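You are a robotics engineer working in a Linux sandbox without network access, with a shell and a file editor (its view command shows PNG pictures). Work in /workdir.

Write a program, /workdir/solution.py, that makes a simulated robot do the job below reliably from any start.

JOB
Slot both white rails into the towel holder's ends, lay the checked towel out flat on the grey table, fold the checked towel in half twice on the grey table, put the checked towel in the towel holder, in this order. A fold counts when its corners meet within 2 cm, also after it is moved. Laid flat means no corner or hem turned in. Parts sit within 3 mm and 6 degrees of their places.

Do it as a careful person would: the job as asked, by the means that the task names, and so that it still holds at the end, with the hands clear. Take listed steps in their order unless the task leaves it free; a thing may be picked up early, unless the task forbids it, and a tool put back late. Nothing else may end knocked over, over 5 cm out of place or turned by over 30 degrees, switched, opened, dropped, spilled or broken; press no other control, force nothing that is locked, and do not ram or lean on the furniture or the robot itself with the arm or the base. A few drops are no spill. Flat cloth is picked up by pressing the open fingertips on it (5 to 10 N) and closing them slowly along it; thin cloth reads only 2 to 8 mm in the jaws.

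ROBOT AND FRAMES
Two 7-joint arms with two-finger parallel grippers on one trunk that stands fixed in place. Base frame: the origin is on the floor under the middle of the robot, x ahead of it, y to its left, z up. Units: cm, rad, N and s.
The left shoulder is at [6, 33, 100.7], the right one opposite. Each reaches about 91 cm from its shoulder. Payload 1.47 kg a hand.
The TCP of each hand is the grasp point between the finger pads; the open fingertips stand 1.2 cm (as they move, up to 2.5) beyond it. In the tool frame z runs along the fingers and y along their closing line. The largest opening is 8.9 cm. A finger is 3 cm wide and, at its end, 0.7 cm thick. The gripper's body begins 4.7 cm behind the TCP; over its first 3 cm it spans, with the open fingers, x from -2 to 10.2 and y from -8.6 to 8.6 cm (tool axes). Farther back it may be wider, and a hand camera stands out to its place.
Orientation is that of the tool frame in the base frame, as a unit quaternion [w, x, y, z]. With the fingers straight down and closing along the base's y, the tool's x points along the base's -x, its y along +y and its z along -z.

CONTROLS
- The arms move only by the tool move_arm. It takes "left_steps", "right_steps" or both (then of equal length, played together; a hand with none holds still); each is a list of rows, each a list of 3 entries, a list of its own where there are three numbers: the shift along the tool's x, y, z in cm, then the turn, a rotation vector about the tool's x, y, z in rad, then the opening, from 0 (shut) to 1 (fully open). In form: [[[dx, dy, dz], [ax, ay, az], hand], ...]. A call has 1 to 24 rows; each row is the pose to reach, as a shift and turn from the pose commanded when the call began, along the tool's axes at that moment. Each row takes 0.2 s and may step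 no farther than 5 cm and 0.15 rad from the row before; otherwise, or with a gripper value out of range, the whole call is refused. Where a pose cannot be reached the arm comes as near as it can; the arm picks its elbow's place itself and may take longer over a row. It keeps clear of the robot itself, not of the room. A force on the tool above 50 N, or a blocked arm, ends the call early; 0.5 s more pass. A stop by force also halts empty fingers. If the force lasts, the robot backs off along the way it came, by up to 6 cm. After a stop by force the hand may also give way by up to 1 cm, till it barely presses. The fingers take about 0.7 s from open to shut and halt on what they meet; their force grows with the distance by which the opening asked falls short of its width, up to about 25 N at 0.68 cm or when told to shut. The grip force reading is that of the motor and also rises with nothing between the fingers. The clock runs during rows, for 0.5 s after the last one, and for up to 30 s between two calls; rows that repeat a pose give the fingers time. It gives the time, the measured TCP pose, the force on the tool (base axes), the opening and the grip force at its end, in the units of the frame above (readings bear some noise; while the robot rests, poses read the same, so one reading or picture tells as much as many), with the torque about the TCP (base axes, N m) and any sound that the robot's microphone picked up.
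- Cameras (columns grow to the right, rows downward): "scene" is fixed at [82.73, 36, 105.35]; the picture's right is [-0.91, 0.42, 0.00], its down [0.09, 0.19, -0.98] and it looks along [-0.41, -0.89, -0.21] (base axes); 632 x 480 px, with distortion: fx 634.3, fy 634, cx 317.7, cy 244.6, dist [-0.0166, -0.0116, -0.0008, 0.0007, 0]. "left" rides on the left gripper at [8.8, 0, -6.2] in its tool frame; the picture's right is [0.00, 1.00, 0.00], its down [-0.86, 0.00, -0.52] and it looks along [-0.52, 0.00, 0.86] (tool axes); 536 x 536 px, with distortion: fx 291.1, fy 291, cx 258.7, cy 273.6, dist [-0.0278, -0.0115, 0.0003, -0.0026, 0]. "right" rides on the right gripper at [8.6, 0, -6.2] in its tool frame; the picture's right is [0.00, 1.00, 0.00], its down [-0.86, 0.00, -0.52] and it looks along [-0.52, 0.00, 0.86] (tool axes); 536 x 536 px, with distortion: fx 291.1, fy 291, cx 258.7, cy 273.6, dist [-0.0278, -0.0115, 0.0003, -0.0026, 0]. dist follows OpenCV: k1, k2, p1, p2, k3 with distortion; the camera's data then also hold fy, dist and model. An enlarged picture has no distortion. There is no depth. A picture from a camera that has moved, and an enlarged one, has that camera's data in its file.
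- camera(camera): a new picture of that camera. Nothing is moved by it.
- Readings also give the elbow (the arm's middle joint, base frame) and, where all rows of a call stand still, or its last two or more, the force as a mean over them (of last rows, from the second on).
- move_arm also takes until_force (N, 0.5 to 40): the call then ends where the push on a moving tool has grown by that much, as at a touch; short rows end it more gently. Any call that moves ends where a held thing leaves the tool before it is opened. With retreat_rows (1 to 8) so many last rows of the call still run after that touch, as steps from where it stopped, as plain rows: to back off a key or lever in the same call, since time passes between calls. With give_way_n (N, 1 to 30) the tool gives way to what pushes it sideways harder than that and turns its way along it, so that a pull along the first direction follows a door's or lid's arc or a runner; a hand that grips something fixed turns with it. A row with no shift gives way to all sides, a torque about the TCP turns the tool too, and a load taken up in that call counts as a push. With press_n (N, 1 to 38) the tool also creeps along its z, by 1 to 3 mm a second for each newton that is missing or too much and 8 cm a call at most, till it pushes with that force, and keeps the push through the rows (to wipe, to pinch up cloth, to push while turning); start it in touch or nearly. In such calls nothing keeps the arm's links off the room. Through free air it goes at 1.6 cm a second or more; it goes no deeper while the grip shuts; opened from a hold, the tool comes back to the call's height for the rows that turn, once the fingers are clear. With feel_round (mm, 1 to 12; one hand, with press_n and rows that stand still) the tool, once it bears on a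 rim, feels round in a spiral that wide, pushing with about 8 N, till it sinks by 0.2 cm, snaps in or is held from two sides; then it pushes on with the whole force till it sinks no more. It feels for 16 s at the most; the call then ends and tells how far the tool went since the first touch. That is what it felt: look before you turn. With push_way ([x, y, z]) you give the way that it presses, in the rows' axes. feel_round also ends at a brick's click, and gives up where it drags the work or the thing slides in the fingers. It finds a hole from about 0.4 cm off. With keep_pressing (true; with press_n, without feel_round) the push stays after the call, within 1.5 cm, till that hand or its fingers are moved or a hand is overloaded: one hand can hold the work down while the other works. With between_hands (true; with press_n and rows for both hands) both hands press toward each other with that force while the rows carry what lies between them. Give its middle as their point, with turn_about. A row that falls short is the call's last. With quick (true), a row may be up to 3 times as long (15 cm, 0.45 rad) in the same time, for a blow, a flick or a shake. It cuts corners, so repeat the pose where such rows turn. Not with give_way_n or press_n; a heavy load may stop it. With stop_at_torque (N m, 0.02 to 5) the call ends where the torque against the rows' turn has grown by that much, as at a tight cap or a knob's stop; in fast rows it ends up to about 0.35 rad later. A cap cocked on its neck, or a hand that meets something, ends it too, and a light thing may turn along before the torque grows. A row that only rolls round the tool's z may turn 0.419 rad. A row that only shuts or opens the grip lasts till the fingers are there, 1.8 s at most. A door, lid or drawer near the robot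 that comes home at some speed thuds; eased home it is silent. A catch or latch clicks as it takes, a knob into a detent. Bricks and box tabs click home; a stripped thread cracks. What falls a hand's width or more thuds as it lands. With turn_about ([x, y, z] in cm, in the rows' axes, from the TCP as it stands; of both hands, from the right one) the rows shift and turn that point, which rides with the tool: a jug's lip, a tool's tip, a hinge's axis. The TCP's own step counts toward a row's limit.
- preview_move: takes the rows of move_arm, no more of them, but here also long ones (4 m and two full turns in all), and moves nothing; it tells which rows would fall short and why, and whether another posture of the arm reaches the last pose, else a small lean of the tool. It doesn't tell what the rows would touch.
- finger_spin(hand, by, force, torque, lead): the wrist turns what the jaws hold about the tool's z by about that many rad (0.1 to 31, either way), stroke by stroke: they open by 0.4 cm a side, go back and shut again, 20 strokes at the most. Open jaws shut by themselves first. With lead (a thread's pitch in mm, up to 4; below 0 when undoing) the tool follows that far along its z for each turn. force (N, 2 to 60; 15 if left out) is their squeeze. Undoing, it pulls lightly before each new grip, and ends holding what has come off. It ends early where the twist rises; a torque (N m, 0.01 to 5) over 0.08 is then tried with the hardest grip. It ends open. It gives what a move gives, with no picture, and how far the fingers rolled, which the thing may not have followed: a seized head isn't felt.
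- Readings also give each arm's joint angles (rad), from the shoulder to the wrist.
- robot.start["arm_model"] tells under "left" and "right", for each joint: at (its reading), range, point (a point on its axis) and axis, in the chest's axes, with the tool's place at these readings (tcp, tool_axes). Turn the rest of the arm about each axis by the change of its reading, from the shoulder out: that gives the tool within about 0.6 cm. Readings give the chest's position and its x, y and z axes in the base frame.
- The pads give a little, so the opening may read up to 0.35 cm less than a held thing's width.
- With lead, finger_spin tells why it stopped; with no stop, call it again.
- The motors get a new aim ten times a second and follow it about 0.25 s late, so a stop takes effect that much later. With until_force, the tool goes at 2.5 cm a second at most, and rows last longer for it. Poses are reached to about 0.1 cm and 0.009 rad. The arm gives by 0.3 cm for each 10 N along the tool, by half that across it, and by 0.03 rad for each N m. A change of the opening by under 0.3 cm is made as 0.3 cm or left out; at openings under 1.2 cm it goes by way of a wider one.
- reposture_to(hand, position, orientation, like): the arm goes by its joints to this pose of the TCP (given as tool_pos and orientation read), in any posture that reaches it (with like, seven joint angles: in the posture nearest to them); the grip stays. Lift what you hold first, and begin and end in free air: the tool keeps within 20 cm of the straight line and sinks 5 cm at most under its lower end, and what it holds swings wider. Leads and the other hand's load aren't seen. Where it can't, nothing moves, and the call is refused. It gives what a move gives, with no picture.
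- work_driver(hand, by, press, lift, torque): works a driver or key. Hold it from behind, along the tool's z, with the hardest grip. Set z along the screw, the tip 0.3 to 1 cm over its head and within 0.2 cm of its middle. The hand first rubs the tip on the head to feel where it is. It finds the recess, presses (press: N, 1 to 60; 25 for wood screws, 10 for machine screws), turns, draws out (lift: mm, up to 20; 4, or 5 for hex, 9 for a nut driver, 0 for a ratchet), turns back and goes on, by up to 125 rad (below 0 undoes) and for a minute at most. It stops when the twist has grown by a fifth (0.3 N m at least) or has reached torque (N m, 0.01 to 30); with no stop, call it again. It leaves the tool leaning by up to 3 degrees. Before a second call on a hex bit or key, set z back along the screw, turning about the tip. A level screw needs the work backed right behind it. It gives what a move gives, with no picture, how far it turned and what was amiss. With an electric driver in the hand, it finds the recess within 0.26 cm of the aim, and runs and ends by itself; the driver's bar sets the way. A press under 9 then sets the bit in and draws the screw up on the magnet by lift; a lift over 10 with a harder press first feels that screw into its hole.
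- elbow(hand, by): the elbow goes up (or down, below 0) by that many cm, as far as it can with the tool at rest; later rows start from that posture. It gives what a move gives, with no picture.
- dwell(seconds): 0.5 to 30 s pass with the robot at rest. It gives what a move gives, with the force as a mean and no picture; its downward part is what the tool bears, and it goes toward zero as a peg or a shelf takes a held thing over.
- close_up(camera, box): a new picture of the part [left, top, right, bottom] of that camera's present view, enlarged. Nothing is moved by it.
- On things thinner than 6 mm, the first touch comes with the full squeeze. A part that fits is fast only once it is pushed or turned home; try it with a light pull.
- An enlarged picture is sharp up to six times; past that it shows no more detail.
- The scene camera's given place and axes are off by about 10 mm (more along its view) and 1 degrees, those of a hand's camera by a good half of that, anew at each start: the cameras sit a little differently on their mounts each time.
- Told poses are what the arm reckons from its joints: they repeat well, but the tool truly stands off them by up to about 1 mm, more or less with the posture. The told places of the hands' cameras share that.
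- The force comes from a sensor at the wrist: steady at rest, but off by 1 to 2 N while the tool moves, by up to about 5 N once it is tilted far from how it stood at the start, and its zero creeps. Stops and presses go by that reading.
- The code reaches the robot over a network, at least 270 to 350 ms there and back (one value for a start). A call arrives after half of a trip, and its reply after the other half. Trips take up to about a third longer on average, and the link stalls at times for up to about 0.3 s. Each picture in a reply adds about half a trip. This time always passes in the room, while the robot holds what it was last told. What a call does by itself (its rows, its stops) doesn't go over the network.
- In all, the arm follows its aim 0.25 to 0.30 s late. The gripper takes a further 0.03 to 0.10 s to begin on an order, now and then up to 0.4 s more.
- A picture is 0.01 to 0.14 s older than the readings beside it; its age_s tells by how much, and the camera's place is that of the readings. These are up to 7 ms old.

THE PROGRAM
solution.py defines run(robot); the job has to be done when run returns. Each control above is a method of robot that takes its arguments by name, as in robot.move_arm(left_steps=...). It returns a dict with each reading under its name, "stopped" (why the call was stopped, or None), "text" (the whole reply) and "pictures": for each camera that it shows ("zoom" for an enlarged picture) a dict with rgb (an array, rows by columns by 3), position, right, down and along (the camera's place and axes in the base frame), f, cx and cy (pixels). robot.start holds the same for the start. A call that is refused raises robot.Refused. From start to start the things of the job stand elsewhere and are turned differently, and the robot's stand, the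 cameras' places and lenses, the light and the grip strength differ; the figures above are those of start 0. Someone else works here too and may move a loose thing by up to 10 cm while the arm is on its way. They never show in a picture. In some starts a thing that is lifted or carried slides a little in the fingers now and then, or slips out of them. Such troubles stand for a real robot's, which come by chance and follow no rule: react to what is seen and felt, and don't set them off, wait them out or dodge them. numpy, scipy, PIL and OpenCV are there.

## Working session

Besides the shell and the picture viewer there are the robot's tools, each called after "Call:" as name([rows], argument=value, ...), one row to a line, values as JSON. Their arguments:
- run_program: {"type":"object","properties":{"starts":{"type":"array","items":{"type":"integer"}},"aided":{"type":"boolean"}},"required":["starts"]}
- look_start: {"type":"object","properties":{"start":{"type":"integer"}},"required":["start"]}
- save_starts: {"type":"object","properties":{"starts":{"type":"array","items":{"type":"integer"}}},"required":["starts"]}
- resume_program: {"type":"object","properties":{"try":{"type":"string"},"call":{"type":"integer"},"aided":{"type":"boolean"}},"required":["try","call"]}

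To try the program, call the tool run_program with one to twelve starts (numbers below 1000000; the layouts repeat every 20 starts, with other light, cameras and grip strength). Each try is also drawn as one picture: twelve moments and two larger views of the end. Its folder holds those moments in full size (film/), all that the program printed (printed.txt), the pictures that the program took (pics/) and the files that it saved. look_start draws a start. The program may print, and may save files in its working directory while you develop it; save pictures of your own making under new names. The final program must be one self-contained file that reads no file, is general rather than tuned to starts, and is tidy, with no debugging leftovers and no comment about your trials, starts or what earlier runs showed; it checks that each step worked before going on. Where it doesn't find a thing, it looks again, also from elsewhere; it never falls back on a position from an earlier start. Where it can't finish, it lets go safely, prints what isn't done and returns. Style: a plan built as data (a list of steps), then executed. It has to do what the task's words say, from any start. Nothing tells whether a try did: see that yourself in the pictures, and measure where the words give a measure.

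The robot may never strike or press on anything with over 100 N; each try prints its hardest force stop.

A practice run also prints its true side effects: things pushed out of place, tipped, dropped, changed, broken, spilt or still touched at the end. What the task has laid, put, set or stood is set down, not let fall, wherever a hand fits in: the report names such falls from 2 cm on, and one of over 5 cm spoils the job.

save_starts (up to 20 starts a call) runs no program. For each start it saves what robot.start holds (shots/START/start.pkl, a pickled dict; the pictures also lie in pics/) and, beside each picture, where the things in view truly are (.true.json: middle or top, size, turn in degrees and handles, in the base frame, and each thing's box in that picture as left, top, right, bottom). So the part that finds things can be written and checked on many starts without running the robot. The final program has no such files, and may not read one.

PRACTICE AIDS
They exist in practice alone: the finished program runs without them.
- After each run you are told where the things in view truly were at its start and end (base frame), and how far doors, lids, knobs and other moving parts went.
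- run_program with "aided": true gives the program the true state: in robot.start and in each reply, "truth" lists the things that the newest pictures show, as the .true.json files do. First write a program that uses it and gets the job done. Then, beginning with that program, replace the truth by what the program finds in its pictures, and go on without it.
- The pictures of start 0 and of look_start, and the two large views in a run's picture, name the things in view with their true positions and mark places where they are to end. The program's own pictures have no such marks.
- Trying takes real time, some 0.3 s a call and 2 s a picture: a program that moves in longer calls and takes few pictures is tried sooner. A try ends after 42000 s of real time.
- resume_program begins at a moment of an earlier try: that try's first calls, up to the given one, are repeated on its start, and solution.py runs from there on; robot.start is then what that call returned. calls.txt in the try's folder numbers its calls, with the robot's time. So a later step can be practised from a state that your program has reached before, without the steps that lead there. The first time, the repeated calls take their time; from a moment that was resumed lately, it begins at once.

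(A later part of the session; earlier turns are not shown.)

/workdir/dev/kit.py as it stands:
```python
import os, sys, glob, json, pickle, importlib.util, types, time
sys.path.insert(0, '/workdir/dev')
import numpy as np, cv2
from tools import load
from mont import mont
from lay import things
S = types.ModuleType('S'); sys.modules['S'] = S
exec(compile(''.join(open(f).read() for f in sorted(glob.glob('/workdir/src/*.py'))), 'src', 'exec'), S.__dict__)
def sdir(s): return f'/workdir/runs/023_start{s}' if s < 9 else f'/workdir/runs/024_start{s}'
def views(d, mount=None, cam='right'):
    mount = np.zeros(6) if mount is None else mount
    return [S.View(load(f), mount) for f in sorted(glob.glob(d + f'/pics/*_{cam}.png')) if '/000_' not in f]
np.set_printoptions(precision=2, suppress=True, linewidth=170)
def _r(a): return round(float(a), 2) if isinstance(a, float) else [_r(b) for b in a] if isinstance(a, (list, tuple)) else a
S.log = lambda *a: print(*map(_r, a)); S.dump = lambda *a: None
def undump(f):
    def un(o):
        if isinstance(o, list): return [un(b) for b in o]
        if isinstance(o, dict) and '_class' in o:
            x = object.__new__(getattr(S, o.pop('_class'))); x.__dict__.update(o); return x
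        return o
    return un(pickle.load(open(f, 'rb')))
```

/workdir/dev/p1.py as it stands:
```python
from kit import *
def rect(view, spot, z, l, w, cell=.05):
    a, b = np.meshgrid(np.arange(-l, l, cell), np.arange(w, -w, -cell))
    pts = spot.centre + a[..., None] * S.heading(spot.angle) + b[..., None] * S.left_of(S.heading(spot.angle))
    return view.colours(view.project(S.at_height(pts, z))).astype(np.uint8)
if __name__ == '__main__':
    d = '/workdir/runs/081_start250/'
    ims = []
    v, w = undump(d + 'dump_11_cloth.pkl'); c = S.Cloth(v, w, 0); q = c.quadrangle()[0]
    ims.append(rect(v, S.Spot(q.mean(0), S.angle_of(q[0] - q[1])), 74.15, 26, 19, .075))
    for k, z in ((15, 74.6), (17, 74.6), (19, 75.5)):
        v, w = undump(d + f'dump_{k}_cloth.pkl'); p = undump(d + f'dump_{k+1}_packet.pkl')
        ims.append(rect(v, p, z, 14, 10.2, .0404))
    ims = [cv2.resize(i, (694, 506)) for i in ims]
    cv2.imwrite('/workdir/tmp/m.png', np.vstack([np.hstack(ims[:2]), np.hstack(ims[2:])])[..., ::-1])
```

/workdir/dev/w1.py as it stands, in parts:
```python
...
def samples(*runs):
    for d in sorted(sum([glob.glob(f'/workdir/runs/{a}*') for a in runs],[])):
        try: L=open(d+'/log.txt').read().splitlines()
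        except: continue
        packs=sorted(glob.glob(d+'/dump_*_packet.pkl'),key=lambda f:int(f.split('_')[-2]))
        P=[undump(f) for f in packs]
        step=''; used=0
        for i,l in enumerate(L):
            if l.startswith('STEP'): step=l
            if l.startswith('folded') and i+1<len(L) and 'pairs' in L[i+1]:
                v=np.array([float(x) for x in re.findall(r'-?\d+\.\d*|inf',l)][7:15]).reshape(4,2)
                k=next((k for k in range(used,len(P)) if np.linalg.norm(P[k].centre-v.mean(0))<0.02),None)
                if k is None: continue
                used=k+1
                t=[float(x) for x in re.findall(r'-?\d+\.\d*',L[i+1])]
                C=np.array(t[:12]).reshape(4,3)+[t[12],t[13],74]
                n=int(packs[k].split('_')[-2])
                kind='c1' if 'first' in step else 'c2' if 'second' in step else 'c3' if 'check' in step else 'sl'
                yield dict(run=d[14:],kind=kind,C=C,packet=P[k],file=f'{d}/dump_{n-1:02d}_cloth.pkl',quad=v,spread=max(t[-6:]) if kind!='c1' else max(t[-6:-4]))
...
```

```bash
cd /workdir; cat src/90_plan.py; cat src/60_towel.py
```

```text
# ---------------------------------------------------------------- the plan

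PATIENCE = 2400.0


@dataclass
class Step:
    """act raises Trouble unless it has worked. The hands are then freed, and the work goes back to a named step.

    Where back_to names several, they take turns from one failure to the next.
    """
    name: str
    act: Callable
    free_hands: Callable
    back_to: list
    tries: int = 8


def clear_away(arms):
    """Opens both hands and takes them away from the work."""
    arms.holding.clear()
    arms.go({hand: arms.shifted(hand, 0, FULL_GAP) for hand in HANDS})
    arms.park()


def make_plan(arms):
    eye = Eye(arms)
    work, spreader = HolderWork(arms, eye), Spreader(arms, eye)
    folder = Folder(arms, spreader)
    stower = Stower(arms, folder, work)
    clear, put_down = partial(clear_away, arms), spreader.put_down
    log(keep(arms, eye, work, spreader, folder, stower))
    aside, rails, survey = "take the hands aside", "find the rails", "find room on the table"
    hang, flat, stowed = "take the towel by a corner", "lay the towel flat", "see that it lies folded in the holder"
    half, quarter = "see that the first fold meets", "see that the second fold meets"
    return [
        Step(aside, arms.park, clear, [aside]),
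        Step("calibrate the camera", work.calibrate, clear, [aside]),
        Step(rails, work.inspect, clear, [rails]),
        Step("slot the first rail", partial(work.fill, 1), clear, [rails]),
        Step("slot the second rail", partial(work.fill, 2), clear, [rails]),
        Step(survey, lambda: spreader.survey(work.holder), clear, [survey]),
        Step(hang, spreader.take_corner, put_down, [hang]),
        Step("take the opposite corner", spreader.take_diagonal, put_down, [hang], 12),
        Step("take it by a hem", spreader.take_hem, put_down, [hang], 12),
        Step("lay it down by that hem", spreader.lay_back, put_down, [hang]),
        Step(flat, spreader.lay_flat, put_down, [hang]),
        Step("press its near corners down", spreader.press_near_corners, put_down, [flat]),
        Step("pinch its middle", folder.pinch_single, put_down, [flat]),
        Step("fold it in half", partial(folder.fold, FIRST_FOLD), put_down, [hang]),
        Step(half, partial(folder.check, HALF), clear, [half, hang]),
        Step("pinch its new middle", folder.pinch_double, put_down, [half, hang], 12),
        Step("fold it in half again", partial(folder.fold, SECOND_FOLD), put_down, [hang]),
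        Step("look at the holder again", stower.confirm_holder, clear, [rails]),
        Step(quarter, partial(folder.check, QUARTER), clear, [quarter, hang]),
        Step("slide the folded towel up to the holder", stower.line_up, clear, [quarter]),
        Step("gather its closed edge", stower.scoop, clear, [quarter]),
        Step("draw it into the holder", stower.tow, put_down, [quarter]),
        Step(stowed, stower.check, clear, [stowed, hang]),
        Step("take the hands clear", clear, clear, [stowed]),
    ]


def execute(plan, arms):
    """Works through the plan; gives the steps that are left undone."""
    names, failures, index = [step.name for step in plan], collections.Counter(), 0
    while index < len(plan):
        step = plan[index]
        try:
            log(begin(step))
            step.act()
            index += 1
        except Trouble as trouble:
            print(f"Could not {step.name}: {trouble}.")
            log("TROUBLE", repr(trouble))
            with contextlib.suppress(Trouble):
                step.free_hands()
            index = names.index(step.back_to[failures[step.name] % len(step.back_to)])
            failures[step.name] += 1
            if failures[step.name] == step.tries or arms.readings["t"] > PATIENCE:
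                break
    return plan[index:]


def run(robot):
    arms = Arms(robot)
    undone = execute(make_plan(arms), arms)
    if undone:
        with contextlib.suppress(Trouble):
            clear_away(arms)
        print("Not done: " + "; ".join(step.name for step in undone) + ".")
    else:
        print("The rails are slotted, and the folded towel is in the holder.")
# ---------------------------------------------------------------- spreading the towel

SIDE = {"left": 1, "right": -1}
PRESS = 7.0
PINCH_GAP, PINCH_DEPTH, PINCH_INSET = 4.3, 4.1, 1.7
CORNER_DEPTH = {"left": 3.3, "right": PINCH_DEPTH}
HOVER_Z = TABLE_Z + 9
CORNER_DROP, HEM_DROP = 52.0, 47.0
CLOSEST_LOW, CLOSEST_HIGH, UPRIGHT_REACH = 22.0, 13.0, 70.5
EASY_TWIST, DRAG_HALF, BLUNT = 1.7, 14.0, 0.75
ONE_LAYER, ONE_FOLD, MANY_LAYERS = 0.09, 0.17, 0.65
CAMERAS_INWARD = {"left": PI / 2, "right": 3 * PI / 2}
Needs = collections.namedtuple("Needs", "turns zones spans")
LANE = Needs((-0.05, 0.55), (("anything", 5, (24, 24, 17, 17)), ("low things", 6, (24, 24, 17, 17)), ("tall things", 2, (9, 28, 19, 19))),
             ((SHOULDER["left"], (22, 12), 46, 74), (SHOULDER["right"], (22, -12), 46, 74)))


class TowelHands:
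    """The ways in which the hands take cloth up and let it go. turns holds each hand's yaw against the way ahead."""

    def __init__(self, arms):
        self.arms = arms
        self.turns = dict.fromkeys(HANDS, PI)

    def pair(self, spot, half, height, lean=0.0, gap=0.0):
        """Both hands side by side across a spot, their fingertips so high over the table.

        They lean ahead alike: by the given angle, or as far as the reach of either needs.
        """
        points, way = {hand: at_height(spot.at(0, SIDE[hand] * half), TABLE_Z + height) for hand in HANDS}, heading(spot.angle)
        needed = max(lean_to_reach(hand, points[hand] + [0, 0, 2.5], way=way) @ way for hand in HANDS)
        return {hand: fingertips_at(hand, points[hand], spot.angle + self.turns[hand], gap, max(lean, min(needed, 0.8)) * way)
                for hand in HANDS}

    def work_jaws(self, hands, gaps, rise=0.0, **options):
        """Takes the jaws through these openings; opening jaws keep their tips at one height."""
        start = {hand: (self.arms.pos(hand) + [0, 0, rise], self.arms.axes(hand)) for hand in hands}
        self.arms.play([{hand: (pos + axes[:, 2] * max(tip_length(gaps[0]) - tip_length(gap), 0), axes, gap)
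                         for hand, (pos, axes) in start.items()} for gap in gaps], **options)

    def descend(self, leg, ground=TABLE_Z):
        """Lowers the hands to the cloth; they stop where they meet something."""
        if not self.arms.go(leg, step=1.2, until_force=8) and max(self.arms.fingertips(hand)[2] for hand in leg) > ground + 3:
            self.raise_hands(leg)
            raise Missed("the fingers met something on their way to the towel")

    @staticmethod
    def over(places, z, gap):
        """The leg that has the fingertips at this height over their places, each a point and a yaw."""
        return {hand: fingertips_at(hand, at_height(point, z), yaw, gap) for hand, (point, yaw) in places.items()}

    def touch_down(self, places, gap, ground=TABLE_Z):
        self.arms.go(self.over(places, HOVER_Z, gap), rest=1)
        self.descend(self.over(places, TABLE_Z + 0.4, gap), ground)

    def pinch(self, places, gap, least=ONE_FOLD, most=math.inf, ground=TABLE_Z):
        """Presses the open fingertips on the cloth and closes them along it."""
        arms = self.arms
        self.touch_down(places, gap, ground)
        self.work_jaws(places, [gap, *np.linspace(gap, 1.4, 6), 0.0], press_n=PRESS)
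        log("pinch", [(hand, arms.fingertips(hand), arms.width(hand), arms.force(hand)[2], arms.here(hand).lean) for hand in places])
        if any(excess(arms.width(hand), least, most) for hand in places):
            self.unpinch(places, gap, HOVER_Z)
            raise Missed("a pinch caught too little cloth or too much")
        arms.holding |= set(places)

    def unpinch(self, hands, gap, z=HOVER_Z + 6):
        """Opens the jaws while they press, which draws the pinched ridge flat again, and lifts the hands."""
        self.arms.holding -= set(hands)
        self.work_jaws(hands, [0.0] * 3 + [*np.linspace(1.4, gap, 7), gap], press_n=PRESS)
        self.raise_hands(hands, z)

    def move(self, *legs, **options):
        """Moves with cloth in the jaws, and makes sure that it is still there."""
        whole_way = self.arms.go(*legs, **options)
        log("  moved", self.arms.readings["t"], [(hand, self.arms.fingertips(hand), self.arms.width(hand)) for hand in sorted(self.arms.holding)])
        if any(self.arms.width(hand) < 0.07 for hand in self.arms.holding):
            raise Slipped("the towel has left the jaws")
        return whole_way

    def release(self, hands):
        self.arms.holding -= set(hands)
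        self.arms.go({hand: self.arms.shifted(hand, 0, PINCH_GAP) for hand in hands})
        self.raise_hands(hands)

    def raise_hands(self, hands, z=HOVER_Z + 6):
        arms = self.arms
        arms.go({hand: arms.shifted(hand, np.array([0, 0, max(0.0, z - arms.fingertips(hand)[2])])) for hand in hands})

    def swing(self, stroke, rows=6):
        """Swings the hanging towel by this stroke and back, in so many rows, so that corners caught in its folds fall out."""
        start = {hand: (self.arms.pos(hand), self.arms.axes(hand)) for hand in self.arms.holding}
        self.arms.play([{hand: (pos + at_height(stroke * (1 - math.cos(phase)) / 2, 0), axes, 0.0) for hand, (pos, axes) in start.items()}
                        for phase in np.arange(1, 3 * rows + 1) * 2 * PI / rows], quick=True)
        self.arms.call("dwell", seconds=1.0)


class Spreader(TowelHands):
    """Finds the towel, opens it out and lays it flat. hems is the way along which its hems lie, as long as that is known."""

    def __init__(self, arms, eye):
        super().__init__(arms)
        self.eye = eye
        self.holder = self.table = self.lane = self.where = self.cloth = self.half = self.hems = None
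        self.strung_out = self.hem_near = False

    def survey(self, holder):
        """Finds the towel and the free part of the table, and chooses the lane in which it is to lie."""
        middle = np.array([52.0, holder.centre[1] + 40])
        views = [self.eye.look(middle + [0, aside], 55) for aside in (-10, 14)]
        self.holder, self.table = holder, Table(views, middle, holder)
        self.lane = next(self.table.spots(*LANE))
        self.where = self.lane.centre

    def follow(self, holder):
        """Surveys the table afresh if the holder has been moved."""
        if np.linalg.norm(holder.to_world(BOX_CORNERS * HOLDER_SIZE)[:, None] - self.holder.to_world(BOX_CORNERS * HOLDER_SIZE), axis=2).min(1).max() > 1.5:
            self.survey(holder)

    def observe(self, distance=46, z=CLOTH_Z):
        """The whole towel as seen from above; it is looked for all round where it was last."""
        self.arms.park(["left"])
        others = [self.lane.centre, self.holder.centre[:2], self.lane.at(-10, 25), self.lane.at(20), self.lane.at(-20)]
        for _ in range(8):
            try:
                view = self.eye.look(self.where, distance)
                cloth = Cloth(view, self.where, self.table.edge, z)
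                dump("cloth", (view, self.where))
            except Trouble:
                if not others:
                    raise
                self.where, distance = others.pop(0), 55
                continue
            self.where = cloth.centre
            if not len(cloth.cut_at):
                self.cloth = cloth
                log("cloth", cloth.centre, cloth.area, [round(c.flaw, 1) for c in cloth.corners()[:4]])
                return cloth
            self.where, distance = 0.8 * cloth.centre + 0.2 * cloth.cut_at.mean(0), min(distance + 5, 58)
        raise Trouble("the towel could not be brought into view")

    def glance(self, point, height):
        """The towel near a point, seen from the right while the left hand holds it."""
        self.arms.go({"right": fingertips_at("right", at_height(point + [0, -2], TABLE_Z + height), PI / 2, FULL_GAP)}, rest=1)
        view = self.eye.snap()
        dump("cloth", (view, point))
        truth()
        return Cloth(view, point, self.table.edge)

    def corner_grips(self, hand, corner, extra):
        """The ways to pinch a corner, each a cost, a point, a yaw and the turn that then points the cloth at the other hand.

        The jaws close along an edge, as the weave runs.
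        """
        lane, lead, other = self.lane, corner.inward, self.arms.here(HANDS[hand == "left"])
        if hand == "right":
            lead = max([lead, *corner.edges], key=lambda way: way @ (self.arms.fingertips("left")[:2] - corner.tip))
        for (along, across), half_turns in itertools.product((corner.edges, corner.edges[::-1]), (0, 1)):
            point = corner.tip + (CORNER_DEPTH[hand] + extra / 2) * along + (PINCH_INSET + extra) * across
            yaw = nearest_turn(angle_of(along) - PI / 2 + half_turns * PI, easy_yaw(hand, point), 2 * PI)
            aim = fingertips_at(hand, at_height(point, TABLE_Z), yaw, PINCH_GAP)
            tight = 1 - self.table.room(Spot(point, yaw).border(10.5, 4, 7.5, 7.5), "tall things").min()
            far = stretch(hand, aim.pos, orientation(yaw, aim.lean)) - WRIST_RANGE
            crowded = 12 - math.dist(point - LENS[0] * heading(yaw), other.pos[:2] - LENS[0] * heading(other.yaw))
            easy = easy_yaw(hand, lane.at(-8, SIDE[hand] * 14))
            wanted = nearest_turn(yaw + lane.angle - SIDE[hand] * PI / 2 - angle_of(lead), easy if hand == "left" else yaw, 2 * PI)
            held = np.clip(wanted, easy - EASY_TWIST, easy + EASY_TWIST)
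            yield (0.15 * (yaw - easy_yaw(hand, point))**2 + 12 * abs(aim.lean @ along) +
                   1.5 * aim.lean @ aim.lean + max(tight, 0) + max(far, 0) + max(crowded, 0) / 3 + max(2 - self.table.room(point), 0) +
                   abs(wanted - held) + 0.3 * abs(along @ lead)), point, yaw, held - lane.angle

    def pinch_corner(self, hand, find_corners, complaint):
        """Pinches the handiest corner that is found, and gives it. After a miss it looks again, tries another way and asks less of the grip."""
        tried = []
        for extra, least, most in ((0.0, ONE_FOLD, MANY_LAYERS), (0.0, ONE_LAYER, MANY_LAYERS), (1.2, ONE_LAYER, math.inf)):
            ways = [(2 * corner.flaw + cost + sum(4 * math.cos(yaw - old_yaw)**2 + 1 for old, old_yaw in tried if math.dist(old, point) < 7),
                     corner, point, yaw, turn)
                    for corner in find_corners() for cost, point, yaw, turn in self.corner_grips(hand, corner, extra)]
            if not ways:
                raise Trouble(complaint)
            cost, corner, point, yaw, self.turns[hand] = min(ways, key=lambda way: way[0])
            log("grip", hand, cost, point, yaw, self.turns[hand])
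            with contextlib.suppress(Missed, OutOfReach):
                self.pinch({hand: (point, yaw)}, PINCH_GAP, least, most)
                return corner
            self.raise_hands([hand])
            tried.append((point, yaw))
< truncated lines 281-329 >
...nd] * left_of(outward(hand, middle))
        self.move({hand: self.arms.shifted(hand, np.array([0, 0, 12]))}, self.tips(hand, middle - stroke / 2, CORNER_DROP + 5), step=3, rest=1)
        self.swing(stroke)

    def take_diagonal(self):
        """Hangs the towel from the left hand, brushes its lowest corner along the table and takes that with the right."""
        line = Spot(self.lane.at(-9, -3), self.lane.angle + 1.1).moved(26)
        self.swing_by_corner("left")
        self.move(self.tips("left", line.at(-39), CORNER_DROP + 4), step=2.5, rest=3)
        self.move(self.tips("left", line.at(-37), CORNER_DROP), self.tips("left", line.at(-21), CORNER_DROP - 6),
                  self.tips("left", line.centre, 28), step=2.5)

        def tail():
            corner = self.glance(line.at(-28), 22).tip_toward(-heading(line.angle))
            log("tail", corner.tip, corner.flaw, np.linalg.norm(corner.tip - line.centre))
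            return [corner] if math.dist(corner.tip, line.centre) > 22 else []

        self.pinch_corner("right", tail, "the towel does not hang from a corner")

    def tauten(self, spot):
        """Draws the hands apart till the cloth between them pulls; gives half of a span that is just short of that."""
        self.move({"right": self.arms.shifted("right", np.array([0, 0, 8]))}, self.pair(spot, 11.3, 32), step=3)
        self.move(self.pair(spot, 26, 32), step=0.5, until_force=4)
        span = np.linalg.norm(self.arms.fingertips("left") - self.arms.fingertips("right"))
        log("taut", span, self.arms.force("left"), self.arms.force("right"))
        return span / 2 - 0.5

    def lay_flaps(self, spot, way):
        """Lays the two corners that hang between the hands on the table, and frees the right hand.

        They point ahead (way 1) or back (-1), so that the one that ends the left hand's hem lies on top.
        """
        line = spot.moved(0, self.half - 24.5)
        self.move(self.pair(line.moved(8), self.half, 37), step=2.5, rest=1)
        truth('scene')
        self.swing(-9 * heading(line.angle), 4)
        self.move(self.pair(line.moved(16 * way), self.half, 33), step=2, rest=2)
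        truth('scene')
        self.move(*[self.pair(line.moved(ahead * way), self.half, height) for ahead, height in ((-5, 22), (-16, 11))], step=2.5)
        with contextlib.suppress(OutOfReach):
            self.move({**self.tips("left", spot.at(-15 * way, 24), 12 - way), **self.tips("right", spot.at(-17 * way, -11), 2)}, step=2.5)
        self.release(["right"])

    def take_hem(self):
        """Stretches the diagonal, and then trades the right hand's corner for the one next to the left hand's.

        If only the other corner lies open, the left hand lets go, so that the work can start afresh from that one.
        """
        spot, way = self.lane.moved(self.nearest(-21, 11, CLOSEST_LOW) + 17), -1 if self.hem_near else 1

        def next_corner():
            corners = self.glance(spot.at(2 * way, 3), 30).corners()
            log("flaps", [(np.round(spot.locate(c.tip), 1), c.flaw) for c in corners[:5]])
            found = [corner for corner in corners if corner.flaw < 4 and math.dist(spot.locate(corner.tip) * np.array([0.7, 1]), (way, 9)) < 8.5]
            if not found and corners and corners[0].flaw < 1:
                self.move({"left": self.arms.shifted("left", [0, 0, TABLE_Z + 2 - self.arms.fingertips("left")[2]])}, step=2)
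                self.release(["left"])
                self.hems = heading(spot.angle + 0.6 * way)
            return found

        self.half = self.tauten(spot.moved(-2))
        if self.half > TOWEL_WIDTH / 2:
            self.lay_flaps(spot, way)
            self.pinch_corner("right", next_corner, "no corner lies next to the held one")
            self.half = self.tauten(spot.moved(-2))
        if excess(self.half, TOWEL_WIDTH / 2 - 7, TOWEL_WIDTH / 2):
            raise Trouble("the corners in hand do not end one hem")

    def hang(self):
        """Lifts the towel clear by both hands and swings it out."""
        self.move(self.abreast(self.nearest(-24, self.half, CLOSEST_LOW) + 14, self.half, HEM_DROP + 2), step=3, rest=1)
        self.swing(-14 * heading(self.lane.angle))

    def lay_back(self):
        """Lays the towel down toward the robot, so that its free hem lies open; the rest piles up at the lane's near end."""
        half, lane = self.half, self.lane
        self.hang()
        start = self.farthest(half, 73)
        run = min(start - 20 - self.nearest(-26, half, CLOSEST_LOW), 36)
        path = [(start - 20, 38), (start - 20 - run, 38 - run), (start - 20 - run + min(36 - run, 6), 2)]
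        self.move(self.abreast(start, half, HEM_DROP), step=2.5, rest=3)
        truth('scene')
        self.move(*[self.abreast(ahead, half, height) for ahead, height in path], step=2.5)
        self.release(HANDS)
        self.where, self.hems = lane.at(start - 17 - run / 2), left_of(heading(lane.angle))

    def drag(self, spot, half, distance):
        """Presses the closed fingertips on the cloth beside a spot, and draws it so far ahead."""
        def over(ahead, height, wider=0):
            return self.pair(spot.moved(ahead), half + wider, height)

        self.turns = dict(CAMERAS_INWARD)
        self.arms.go(over(-5, 20, 3), over(0, 7), rest=1)
        self.descend(over(0, 0.4))
        self.arms.go(*[over(ahead, 0.1) for ahead in [0, 0, *np.linspace(0, distance, min(8 + round(abs(distance)), 22))]], press_n=PRESS)
        log("dragged", [(hand, self.arms.fingertips(hand), self.arms.force(hand), self.arms.here(hand).lean) for hand in HANDS])
        self.raise_hands(HANDS)
        self.where = self.where + distance * heading(spot.angle)

    def farthest(self, half, reach):
        """The last place along the lane that keeps both hands within this reach of their shoulders."""
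        return max(ahead for ahead in range(-20, 27) if max(self.distances(self.lane.moved(ahead), half)) < reach)

    def lay_away(self, aside):
        """Lays the towel down away from the robot, and undoes the pinches by opening the jaws while they press.

        aside is how far the middle between the hands lies to the left of the towel's.
        """
        def at(ahead, height, lean=0.0):
            return self.pair(self.lane.moved(ahead, aside), self.half, height, lean)

        start = self.nearest(-33, self.half, CLOSEST_HIGH)
        end = min(self.farthest(self.half, UPRIGHT_REACH - 2), max(start + 47, 15))
        self.move(at(start, 45), step=2, rest=3)
        self.move(at(start + 2, 42), at(start + 14, 36.5), at(end - 1, 3.2, 0.6), step=2.5)
        self.move(at(end - 1.6, 0.6, 0.6), at(end, 0.5, 0.45), at(end, 0.4), step=0.8)
        truth('scene')
        self.unpinch(HANDS, PINCH_GAP + 0.5)
        self.where = self.lane.at(end - 19)

    def inset(self, cloth, hem, hand):
        """How far from the towel's side a hand pinches the hem: farther in if that corner is turned in or lies by something."""
        corner = hem.moved(0, SIDE[hand] * TOWEL_WIDTH / 2)
        for inset in PINCH_INSET + np.array([0, 2.7, 4.7])[int(cloth.gap_to(corner.centre) > 1.2):]:
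            if self.table.room(corner.moved(-PINCH_DEPTH, -SIDE[hand] * inset).border(4, 4, 1.5, 1.5), "low things").min() > 0.9:
                break
        return inset

    def take_far_hem(self):
        """Lifts the towel by its far hem; gives how far the middle between the hands lies to the left of the hem's.

        A hem beyond the upright hands' reach is drawn nearer first.
        """
        for _ in range(4):
            hem = self.cloth.hem_toward(heading(self.lane.angle))
            if hem is None:
                raise Trouble("the towel's far hem does not lie open")
            insets = {hand: self.inset(self.cloth, hem, hand) for hand in HANDS}
            aside = (insets["right"] - insets["left"]) / 2
            spot, half = hem.moved(-PINCH_DEPTH, aside), (TOWEL_WIDTH - sum(insets.values())) / 2
            self.half, self.turns = half - 0.2, dict(CAMERAS_INWARD)
            beyond = max(self.distances(spot, half)) - UPRIGHT_REACH
            log("relay", hem.centre, hem.angle, insets, beyond)
            if beyond > 0:
                self.drag(hem.moved(-15), DRAG_HALF - 1.5, -1.1 * beyond - 3)
            else:
                self.arms.go(self.pair(spot.moved(-5), half + 2, 20, gap=PINCH_GAP))
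                with contextlib.suppress(Missed):
                    self.pinch({hand: (spot.at(0, SIDE[hand] * half), spot.angle + self.turns[hand]) for hand in HANDS}, PINCH_GAP)
                    self.move(self.pair(spot.moved(-5), self.half, 12), step=3)
                    return aside
            self.observe()
        raise Trouble("the towel's far hem cannot be pinched")

    def relay(self):
        """Takes the towel by its far hem and lays it out."""
        aside = self.take_far_hem()
        self.hang()
        self.lay_away(aside)

    def turn_over(self):
        """Lays the towel down on its other face, so that what was tucked under comes to lie on top."""
        log("turn over")
        self.take_far_hem()
        self.lay_back()

    def far_hem(self):
        """The middle of the laid towel's far hem, facing outward, and how far a part of that hem lags behind."""
        cloth = self.cloth
        right, left = sorted(sorted(cloth.quadrangle()[0], key=lambda corner: self.lane.locate(corner)[0])[2:],
                             key=lambda corner: self.lane.locate(corner)[1])
        hem = Spot((left + right) / 2, angle_of(left - right) - PI / 2)
        right, *between, left = (cloth.outline[np.argsort(np.linalg.norm(cloth.outline - hem.at(0, aside), axis=1))[:20]].mean(0)
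                                 for aside in np.linspace(-DRAG_HALF, DRAG_HALF, 9))
        hem = Spot((left + right) / 2, angle_of(left - right) - PI / 2)
        if math.cos(hem.angle - self.lane.angle) < 0.9:
            raise Missed("the towel lies askew")
        log("far hem", hem.centre, hem.angle, np.linalg.norm(left - right), [hem.locate(point)[0] for point in between])
        return hem, -min(hem.locate(point)[0] for point in between)

    def smooth(self):
        """Draws the towel straight, and to the middle of the lane, by the very edge of its far hem."""
        hem = self.far_hem()[0]
        slack = TOWEL_LENGTH - side_lengths(self.cloth.quadrangle()[0])[::2].min()
        short = TOWEL_LENGTH / 2 - self.lane.locate(hem.centre)[0]
        log("smooth", slack, short)
        self.drag(hem.moved(-0.8), DRAG_HALF, np.clip(max(short, slack + 2), 3, 16))

    def uncurl(self):
        """If a part of the far hem stands up, draws the towel back, so that it falls over outward."""
        hem, lag = self.far_hem()
        if lag > 0.55:
            self.drag(hem.moved(-15), DRAG_HALF - 1.5, -4.5)
        else:
            self.smooth()

    def flick(self, spot, run):
        """Passes a fingertip outward closely over a corner, which lays over a tip that stands or lies on top, and presses that down."""
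        def cost(hand, yaw):
            room = self.table.room(Spot(spot.centre, yaw).border(10.5, 4, 7.5, 7.5), "tall things").min()
            return (excess(math.dist(spot.centre, SHOULDER[hand][:2]), 30, UPRIGHT_REACH - 5) + max(1 - room, 0) +
                    abs(nearest_turn(yaw - easy_yaw(hand, spot.centre), 0, 2 * PI)))

        hand, yaw = min(itertools.product(HANDS, (spot.angle + PI / 2, spot.angle - PI / 2)), key=lambda way: cost(*way))

        def over(ahead, height):
            return {hand: fingertips_at(hand, at_height(spot.at(ahead), TABLE_Z + height), yaw, 0.0)}

        self.arms.park([HANDS[hand == "left"]])
        with contextlib.suppress(OutOfReach):
            self.arms.go(over(-run, 15), over(-run, 5))
            self.descend(over(-run, 0.7))
            log("flick", hand, spot.centre, run, self.arms.fingertips(hand), self.arms.here(hand).lean)
            self.arms.go(over(-0.6, 0.7), step=0.6, until_force=5)
            self.descend(over(-0.4, 0.05))
        self.raise_hands([hand])

    def press_corners(self, chosen):
        """Strokes the chosen corners of the laid towel flat."""
        corners = self.cloth.quadrangle()[0]
        for corner, before, after in zip(corners, np.roll(corners, 1, 0), np.roll(corners, -1, 0)):
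            if chosen(corner):
                self.flick(Spot(corner, angle_of(unit(corner - before) + unit(corner - after))), 2.5 + 2 * self.cloth.gap_to(corner))

    def turn_out_corners(self):
        self.press_corners(lambda corner: BLUNT - 0.1 < self.cloth.gap_to(corner) < 5)

    def press_near_corners(self):
        """The near corners go underneath in the first fold, where one that stands up would be turned in."""
        self.press_corners(lambda corner: (corner - self.cloth.centre) @ heading(self.lane.angle) < 0)
        self.lay_flat()

    def is_flat(self):
        corners, stray = self.observe().quadrangle()
        truth()
        log("flat?", side_lengths(corners), stray, [self.cloth.gap_to(corner) for corner in corners], corners.ravel())
        return stray < BLUNT and (abs(side_lengths(corners) - [TOWEL_LENGTH + 0.15, TOWEL_WIDTH] * 2) < [0.65, 0.9] * 2).all()

    def lay_flat(self):
        """Lays the towel down and smooths it, again and again, till it is seen to be flat."""
        remedies = ([self.relay, self.uncurl, self.smooth, self.turn_out_corners, self.turn_over] * 3)[:-1]
        while not self.is_flat():
            if not remedies:
                raise Trouble("the towel does not come to lie flat")
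            with contextlib.suppress(Missed):
                remedies.pop(0)()

    def string_out(self, hand):
        """Lays the towel that hangs from this hand along the lane, so that its lowest end lies open."""
        start = self.nearest(-27, 0, CLOSEST_LOW)
        end = max(ahead for ahead in range(-20, 21) if np.linalg.norm(self.lane.at(ahead) - SHOULDER[hand][:2]) < 82)
        self.swing_by_corner(hand)
        self.move(self.tips(hand, self.lane.at(start), CORNER_DROP + 4), step=2.5, rest=3)
        self.move(*[self.tips(hand, self.lane.at(ahead), height)
                    for ahead, height in ((start + 2, CORNER_DROP), (start + 18, CORNER_DROP - 7), (end, 2.5))], step=2.5)
        self.strung_out = True

    def put_down(self):
        """Frees the hands. If one still holds the towel, it first strings it out in the lane."""
        arms = self.arms
        keepers = [hand for hand in HANDS if hand in arms.holding and arms.width(hand) > 0.07][:1]
        arms.holding = set(keepers)
        others = [hand for hand in HANDS if hand not in keepers]
        self.release(others)
        arms.park(others)
        self.where, self.turns = self.lane.centre, dict.fromkeys(HANDS, PI)
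        for hand in keepers:
            with contextlib.suppress(Slipped, OutOfReach):
                self.string_out(hand)
            self.release([hand])
        arms.park(keepers)
```

```bash
cd /workdir; sed -n '/tried.append((point, yaw))/,/def take_diagonal/p' src/60_towel.py; sed -i "s/'c3' if 'check' in step/'c3' if 'lies folded' in step/" dev/w1.py; cd dev; python3 w1.py c3 091 094
```

```text
            tried.append((point, yaw))
        raise Trouble("the towel's corner cannot be pinched")

    def tips(self, hand, point, height):
        return {hand: fingertips_at(hand, at_height(point, TABLE_Z + height), self.lane.angle + self.turns[hand], 0.0)}

    def abreast(self, ahead, half, height):
        return self.pair(self.lane.moved(ahead), half, height)

    def distances(self, spot, half):
        """How far the hands would be from their shoulders, on either side of a spot."""
        return [np.linalg.norm(spot.at(0, SIDE[hand] * half) - SHOULDER[hand][:2]) for hand in HANDS]

    def nearest(self, ahead, half, least):
        """The place along the lane, no nearer than ahead, that keeps both hands so far from their shoulders."""
        while min(self.distances(self.lane.moved(ahead), half)) < least:
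            ahead += 1
        return ahead

    def fetch(self, cloth):
        """Brings a towel that has fallen in or by the holder back to the lane."""
        arms = self.arms
        points, depth = cloth.chart.points[cloth.mask], ndimage.distance_transform_edt(cloth.mask)[cloth.mask]
        to_rim = abs((abs(self.holder.to_local(at_height(points, TABLE_Z))[:, :2]) - HOLDER_SIZE[:2] / 2).max(1))
        point = points[np.argmax(np.minimum(depth * cloth.chart.cell, 4) + np.minimum(to_rim, 8))]
        self.pinch({"right": (point, closing_yaw("right", point, heading(self.holder.angle)))}, 6.0, ground=RIM_Z)
        self.turns["right"] = PI
        self.move({"right": arms.shifted("right", np.array([0, 0, 45]))}, self.tips("right", self.lane.at(-5, -5), 48), step=3)
        self.put_down()

    def heap_corners(self):
        """The corners of the towel as it lies. If it has been strung out, the end that hung lowest is a true one."""
        cloth = self.observe()
        if (abs(self.holder.to_local(at_height(cloth.centre, TABLE_Z))[:2]) < HOLDER_SIZE[:2] / 2 + 6).all():
            self.fetch(cloth)
            cloth = self.observe()
        self.arms.park(["right"])
        corners, tail = cloth.corners(), cloth.tip_toward(-heading(self.lane.angle))
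        return corners + [replace(tail, flaw=min(tail.flaw, 0.4) if self.strung_out else 9.0)]

    def take_corner(self):
        """Takes a corner with the left hand, and notes whether its hem will hang on the robot's side of the diagonal."""
        edges = self.pinch_corner("left", self.heap_corners, "no corner of the towel is in sight").edges
        self.hem_near = self.hems is not None and abs(edges[0] @ self.hems) > abs(edges[1] @ self.hems)
        log("hem near", self.hem_near, self.hems)
        self.strung_out, self.hems = False, None

    def swing_by_corner(self, hand):
        middle = self.lane.at(-6)
        stroke = 24 * SIDE[hand] * left_of(outward(hand, middle))
        self.move({hand: self.arms.shifted(hand, np.array([0, 0, 12]))}, self.tips(hand, middle - stroke / 2, CORNER_DROP + 5), step=3, rest=1)
        self.swing(stroke)

    def take_diagonal(self):
091_start300 c3 1.6 0:( 10.7  -7.7 2.2)  1:( 11.5  -7.8 0.9)  2:( 11.3  -8.4 0.9)  3:( 10.6  -8.4 1.3)
091_start303 c3 1.4 0:( 10.8  -8.1 1.4)  1:( 11.7  -7.6 0.9)  2:( 11.0  -8.5 1.0)  3:( 10.8  -8.7 1.1)
091_start306 c3 1.4 0:( 11.0  -8.2 1.6)  1:( 12.0  -7.7 0.9)  2:( 11.2  -8.7 1.0)  3:( 11.0  -8.8 1.2)
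091_start311 c3 1.7 0:( 12.0  -7.5 2.2)  1:( 11.9  -7.5 0.9)  2:( 11.4  -8.4 0.9)  3:( 11.4  -8.5 1.0)
094_start312 c3 7.4 0:(  8.0  -7.3 2.2)  1:(  7.1  -0.8 4.3)  2:(  5.6  -1.6 3.6)  3:(  7.6  -7.7 1.7)
094_start312 c3 7.4 0:(  8.0  -7.5 2.2)  1:(  7.2  -1.0 4.3)  2:(  5.7  -1.8 3.6)  3:(  7.7  -7.9 1.7)
094_start312 c3 1.4 0:( 11.5  -8.3 1.0)  1:( 11.5  -8.1 2.1)  2:( 11.8  -7.1 1.7)  3:( 11.7  -7.5 0.9)
094_start313 c3 3.1 0:( 11.8  -7.5 1.8)  1:( 12.3  -6.8 0.9)  2:( 11.3  -9.3 0.9)  3:( 10.7  -9.4 1.0)
094_start313 c3 3.1 0:( 11.8  -7.5 1.8)  1:( 12.3  -6.8 0.9)  2:( 11.3  -9.3 0.9)  3:( 10.7  -9.4 1.0)
094_start314 c3 1.5 0:( 11.6  -7.9 1.4)  1:( 12.2  -7.6 0.9)  2:( 11.5  -9.0 1.0)  3:( 11.4  -8.7 1.2)
094_start315 c3 3.7 0:( 10.4  -8.5 1.4)  1:( 12.7  -6.4 1.8)  2:( 12.4  -7.6 1.7)  3:( 10.2  -9.0 1.3)
094_start315 c3 3.7 0:( 10.4  -8.5 1.4)  1:( 12.7  -6.4 1.8)  2:( 12.4  -7.6 1.7)  3:( 10.2  -9.0 1.3)
094_start316 c3 1.4 0:( 11.3  -7.8 2.1)  1:( 12.0  -7.6 1.4)  2:( 11.6  -8.6 1.5)  3:( 11.1  -8.6 1.5)
094_start317 c3 1.4 0:( 12.2  -7.7 1.9)  1:( 12.2  -7.7 0.9)  2:( 11.8  -8.4 0.9)  3:( 11.7  -8.7 1.0)
094_start318 c3 5.3 0:( 10.4  -7.7 3.6)  1:( 12.1  -7.1 1.1)  2:( 10.2  -8.5 0.9)  3:(  6.9  -6.0 1.2)
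094_start319 c3 4.4 0:(  8.9  -8.2 2.3)  1:( 12.5  -5.9 1.3)  2:( 12.0  -7.7 1.5)  3:( 11.4  -7.7 1.6)
094_start320 c3 2.8 0:( 12.0  -7.0 1.9)  1:( 12.0  -6.9 0.9)  2:( 10.9  -9.3 0.9)  3:( 11.2  -8.6 1.9)
094_start320 c3 2.8 0:( 12.1  -7.0 1.9)  1:( 12.1  -6.9 0.9)  2:( 11.0  -9.3 0.9)  3:( 11.2  -8.6 1.9)
094_start321 c3 13.3 0:( 11.4  -8.5 2.3)  1:( 11.4  -8.2 2.0)  2:( 12.1  -7.5 1.0)  3:(  1.3   0.2 1.3)
094_start322 c3 5.9 0:( 10.1  -8.2 1.1)  1:( 12.6  -6.2 0.9)  2:( 10.8  -9.2 0.9)  3:(  6.8  -5.4 1.2)
094_start322 c3 5.9 0:( 10.1  -8.2 1.1)  1:( 12.6  -6.2 0.9)  2:( 10.8  -9.2 0.9)  3:(  6.8  -5.4 1.2)
094_start323 c3 2.8 0:( 10.2  -8.5 1.3)  1:( 12.6  -7.1 1.0)  2:( 10.6  -8.6 0.9)  3:( 10.5  -8.9 0.9)
```

View /workdir/tmp/m.png

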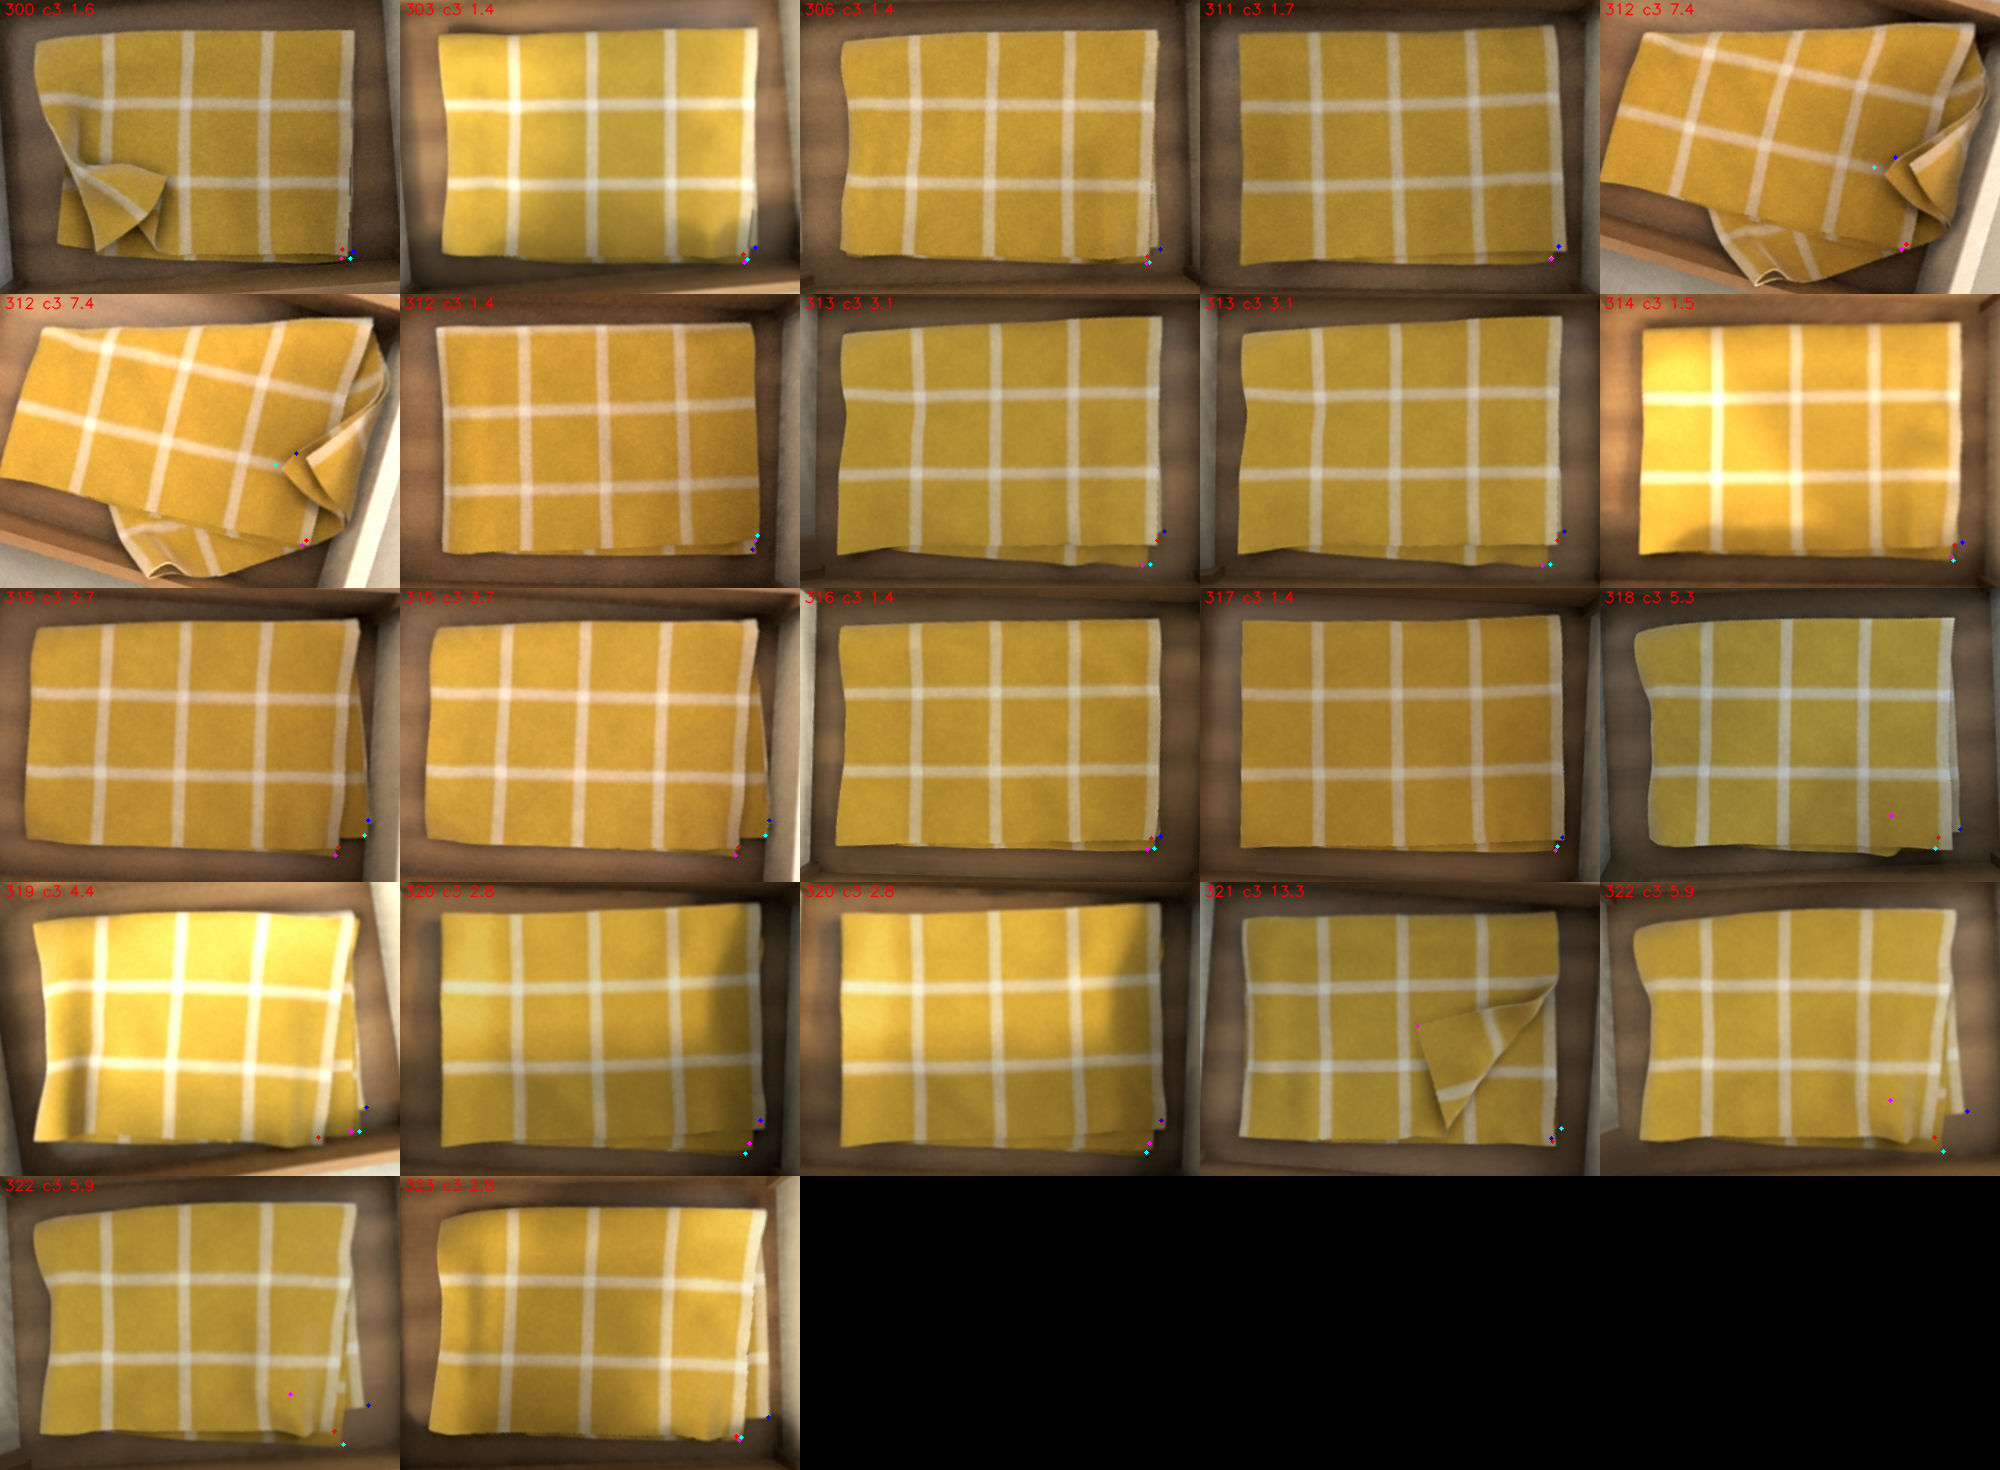

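```bash
cd /workdir
cat dev/r5.py; for s in 091_start30{0,1,3,6,7} 091_start311 094_start3{12,13,14,15,16,17,18,19,20,21,22,23}; do echo "== $s"; grep -A12 "STEP pinch its new" runs/$s/log.txt | grep "^pinch \[\['left\|crease" | head -3 | cut -c1-200; done
```

```text
# fold-2 pinches: where the true middles of T and L lie against the fingertips
import glob,re,sys,math,numpy as np
np.set_printoptions(precision=2,suppress=True,linewidth=200,sign=' ',floatmode='fixed')
def tr(t):
    C=np.array(eval(re.search(r'TRUTH (\[\[.*?\]\])',t).group(1))); m=[float(x) for x in re.search(r'\]\] \[(.*?)\]',t).group(1).split()]
    return C+[*m,0]
def nums(s): return [float(x) for x in re.findall(r'-?\d+\.?\d*(?:e-?\d+)?',s)]
for d in sorted(sum([glob.glob(f'/workdir/runs/{a}*') for a in sys.argv[1:]],[])):
    L=open(d+'/log.txt').read().splitlines(); step=''; half=None; flat=None
    for i,l in enumerate(L):
        if l.startswith('STEP'): step=l
        if 'TRUTH' in l and 'pinch its middle' in step: flat=tr(l)
        if l.startswith('crease') and 'pinch its middle' in step: c1=math.radians(float(l.split(']')[1].split()[0]))
        if l.startswith('folded') and 'first fold' in step and 'TRUTH' in L[i+1]: half=tr(L[i+1])
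        if l.startswith('crease') and 'new middle' in step: c2=math.radians(float(l.split(']')[1].split()[0])); skew=l.split()[-1]
        if l.startswith('pinch') and 'new middle' in step and half is not None and flat is not None:
            v=nums(l); p=np.array(v[:2]); hand=l.split("'")[1]
            top=(flat-flat.mean(0))[:,:2]@[math.cos(c1),math.sin(c1)]>0
            n=np.array([math.cos(c2),math.sin(c2)]); w=np.array([-n[1],n[0]])
            T,Lo=half[top,:2].mean(0)-p,half[~top,:2].mean(0)-p
            after=next((x for x in L[i+1:i+14] if x.startswith('pinch') or x.startswith('  moved')),'')
            res=[float(x) for x in re.findall(r'\]\)?,? (\d\.\d+)',after)] if after.startswith('  moved') else None
            ok='?' if not res else 'OK' if res[0]>0.335 else 'lost'
            print(d[-12:],hand[0].upper(),'%-4s'%ok,'w %.2f'%v[3],res,'mid T %5.2f L %5.2f'%(T@n,Lo@n),'inset T %5.2f L %5.2f'%(T@w,Lo@w),'z %.2f F %.1f'%(v[2]-74,v[4]),'lean',np.array([np.array(v[5:7])@n,np.array(v[5:7])@w]),'ang %.0f'%math.degrees(c2),p,skew)
== 091_start300
crease [ 48.75 -12.97] -65.85 skew -0.26
pinch [['left', array([58.22, -8.68, 74.57]), 0.45, -0.2]]
== 091_start301
crease [ 47.67 -17.15] -62.12 skew 4.91
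pinch [['left', array([ 56.79, -12.27,  74.42]), 0.56, 0.6]]
== 091_start303
crease [47.6  -9.86] -77.87 skew 0.36
pinch [['left', array([57.58, -7.58, 74.47]), 0.48, -0.2]]
== 091_start306
crease [58.75 -3.16] -66.28 skew 7.44
pinch [['left', array([68.18,  0.96, 74.42]), 0.61, -0.2]]
== 091_start307
crease [53.88 -6.52] -65.75 skew -4.17
pinch [['left', array([63.34, -2.25, 74.37]), 0.61, 0.0]]
== 091_start311
crease [ 51.08 -13.43] -54.3 skew 9.42
pinch [['left', array([59.52, -7.38, 74.62]), 0.56, -0.6]]
== 094_start312
crease [48.67  2.93] -62.25 skew 6.3
pinch [['left', array([57.8,  7.7, 74.6]), 0.49, 1.0]]
crease [48.9   3.07] -62.22 skew 2.58
== 094_start313
crease [ 45.87 -21.71] -86.78 skew 11.1
pinch [['left', array([ 56.28, -21.03,  74.5 ]), 0.24, 0.0]]
pinch [['left', array([ 56.32, -21.18,  74.4 ]), 0.38, 0.2]]
== 094_start314
crease [45.96  6.77] -58.3 skew 4.94
pinch [['left', array([54.91, 12.24, 74.69]), 0.38, 2.2]]
== 094_start315
crease [ 49.86 -12.5 ] -54.43 skew 1.54
pinch [['left', array([58.37, -6.44, 74.4 ]), 0.56, 0.0]]
== 094_start316
crease [ 50.94 -12.96] -54.11 skew -2.3
pinch [['left', array([59.32, -6.9 , 74.46]), 0.6, 0.3]]
== 094_start317
crease [52.76 -3.65] -65.84 skew -0.24
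pinch [['left', array([62.22,  0.54, 74.47]), 0.57, 0.4]]
== 094_start318
crease [ 50.03 -11.97] -54.23 skew 11.06
pinch [['left', array([58.43, -6.06, 74.65]), 0.38, 3.5]]
== 094_start319
crease [53.34 -5.77] -38.41 skew 6.53
pinch [['left', array([59.77,  2.11, 74.78]), 0.48, 3.7]]
== 094_start320
crease [ 48.65 -13.98] -65.66 skew 1.84
pinch [['left', array([57.98, -9.72, 74.47]), 0.28, 0.4]]
pinch [['left', array([57.96, -9.74, 74.53]), 0.44, 1.2]]
== 094_start321
crease [ 46.53 -17.  ] -65.86 skew -3.62
pinch [['left', array([ 55.97, -12.83,  74.37]), 0.64, -0.3]]
== 094_start322
crease [48.34 -9.  ] -34.3 skew 7.19
pinch [['left', array([54.3 , -0.56, 74.74]), 0.29, 2.0]]
pinch [['left', array([54.14, -0.57, 74.66]), 0.47, 1.8]]
== 094_start323
crease [47.8  -7.27] -85.93 skew 6.58
pinch [['left', array([58.13, -6.58, 74.74]), 0.52, 0.4]]
```

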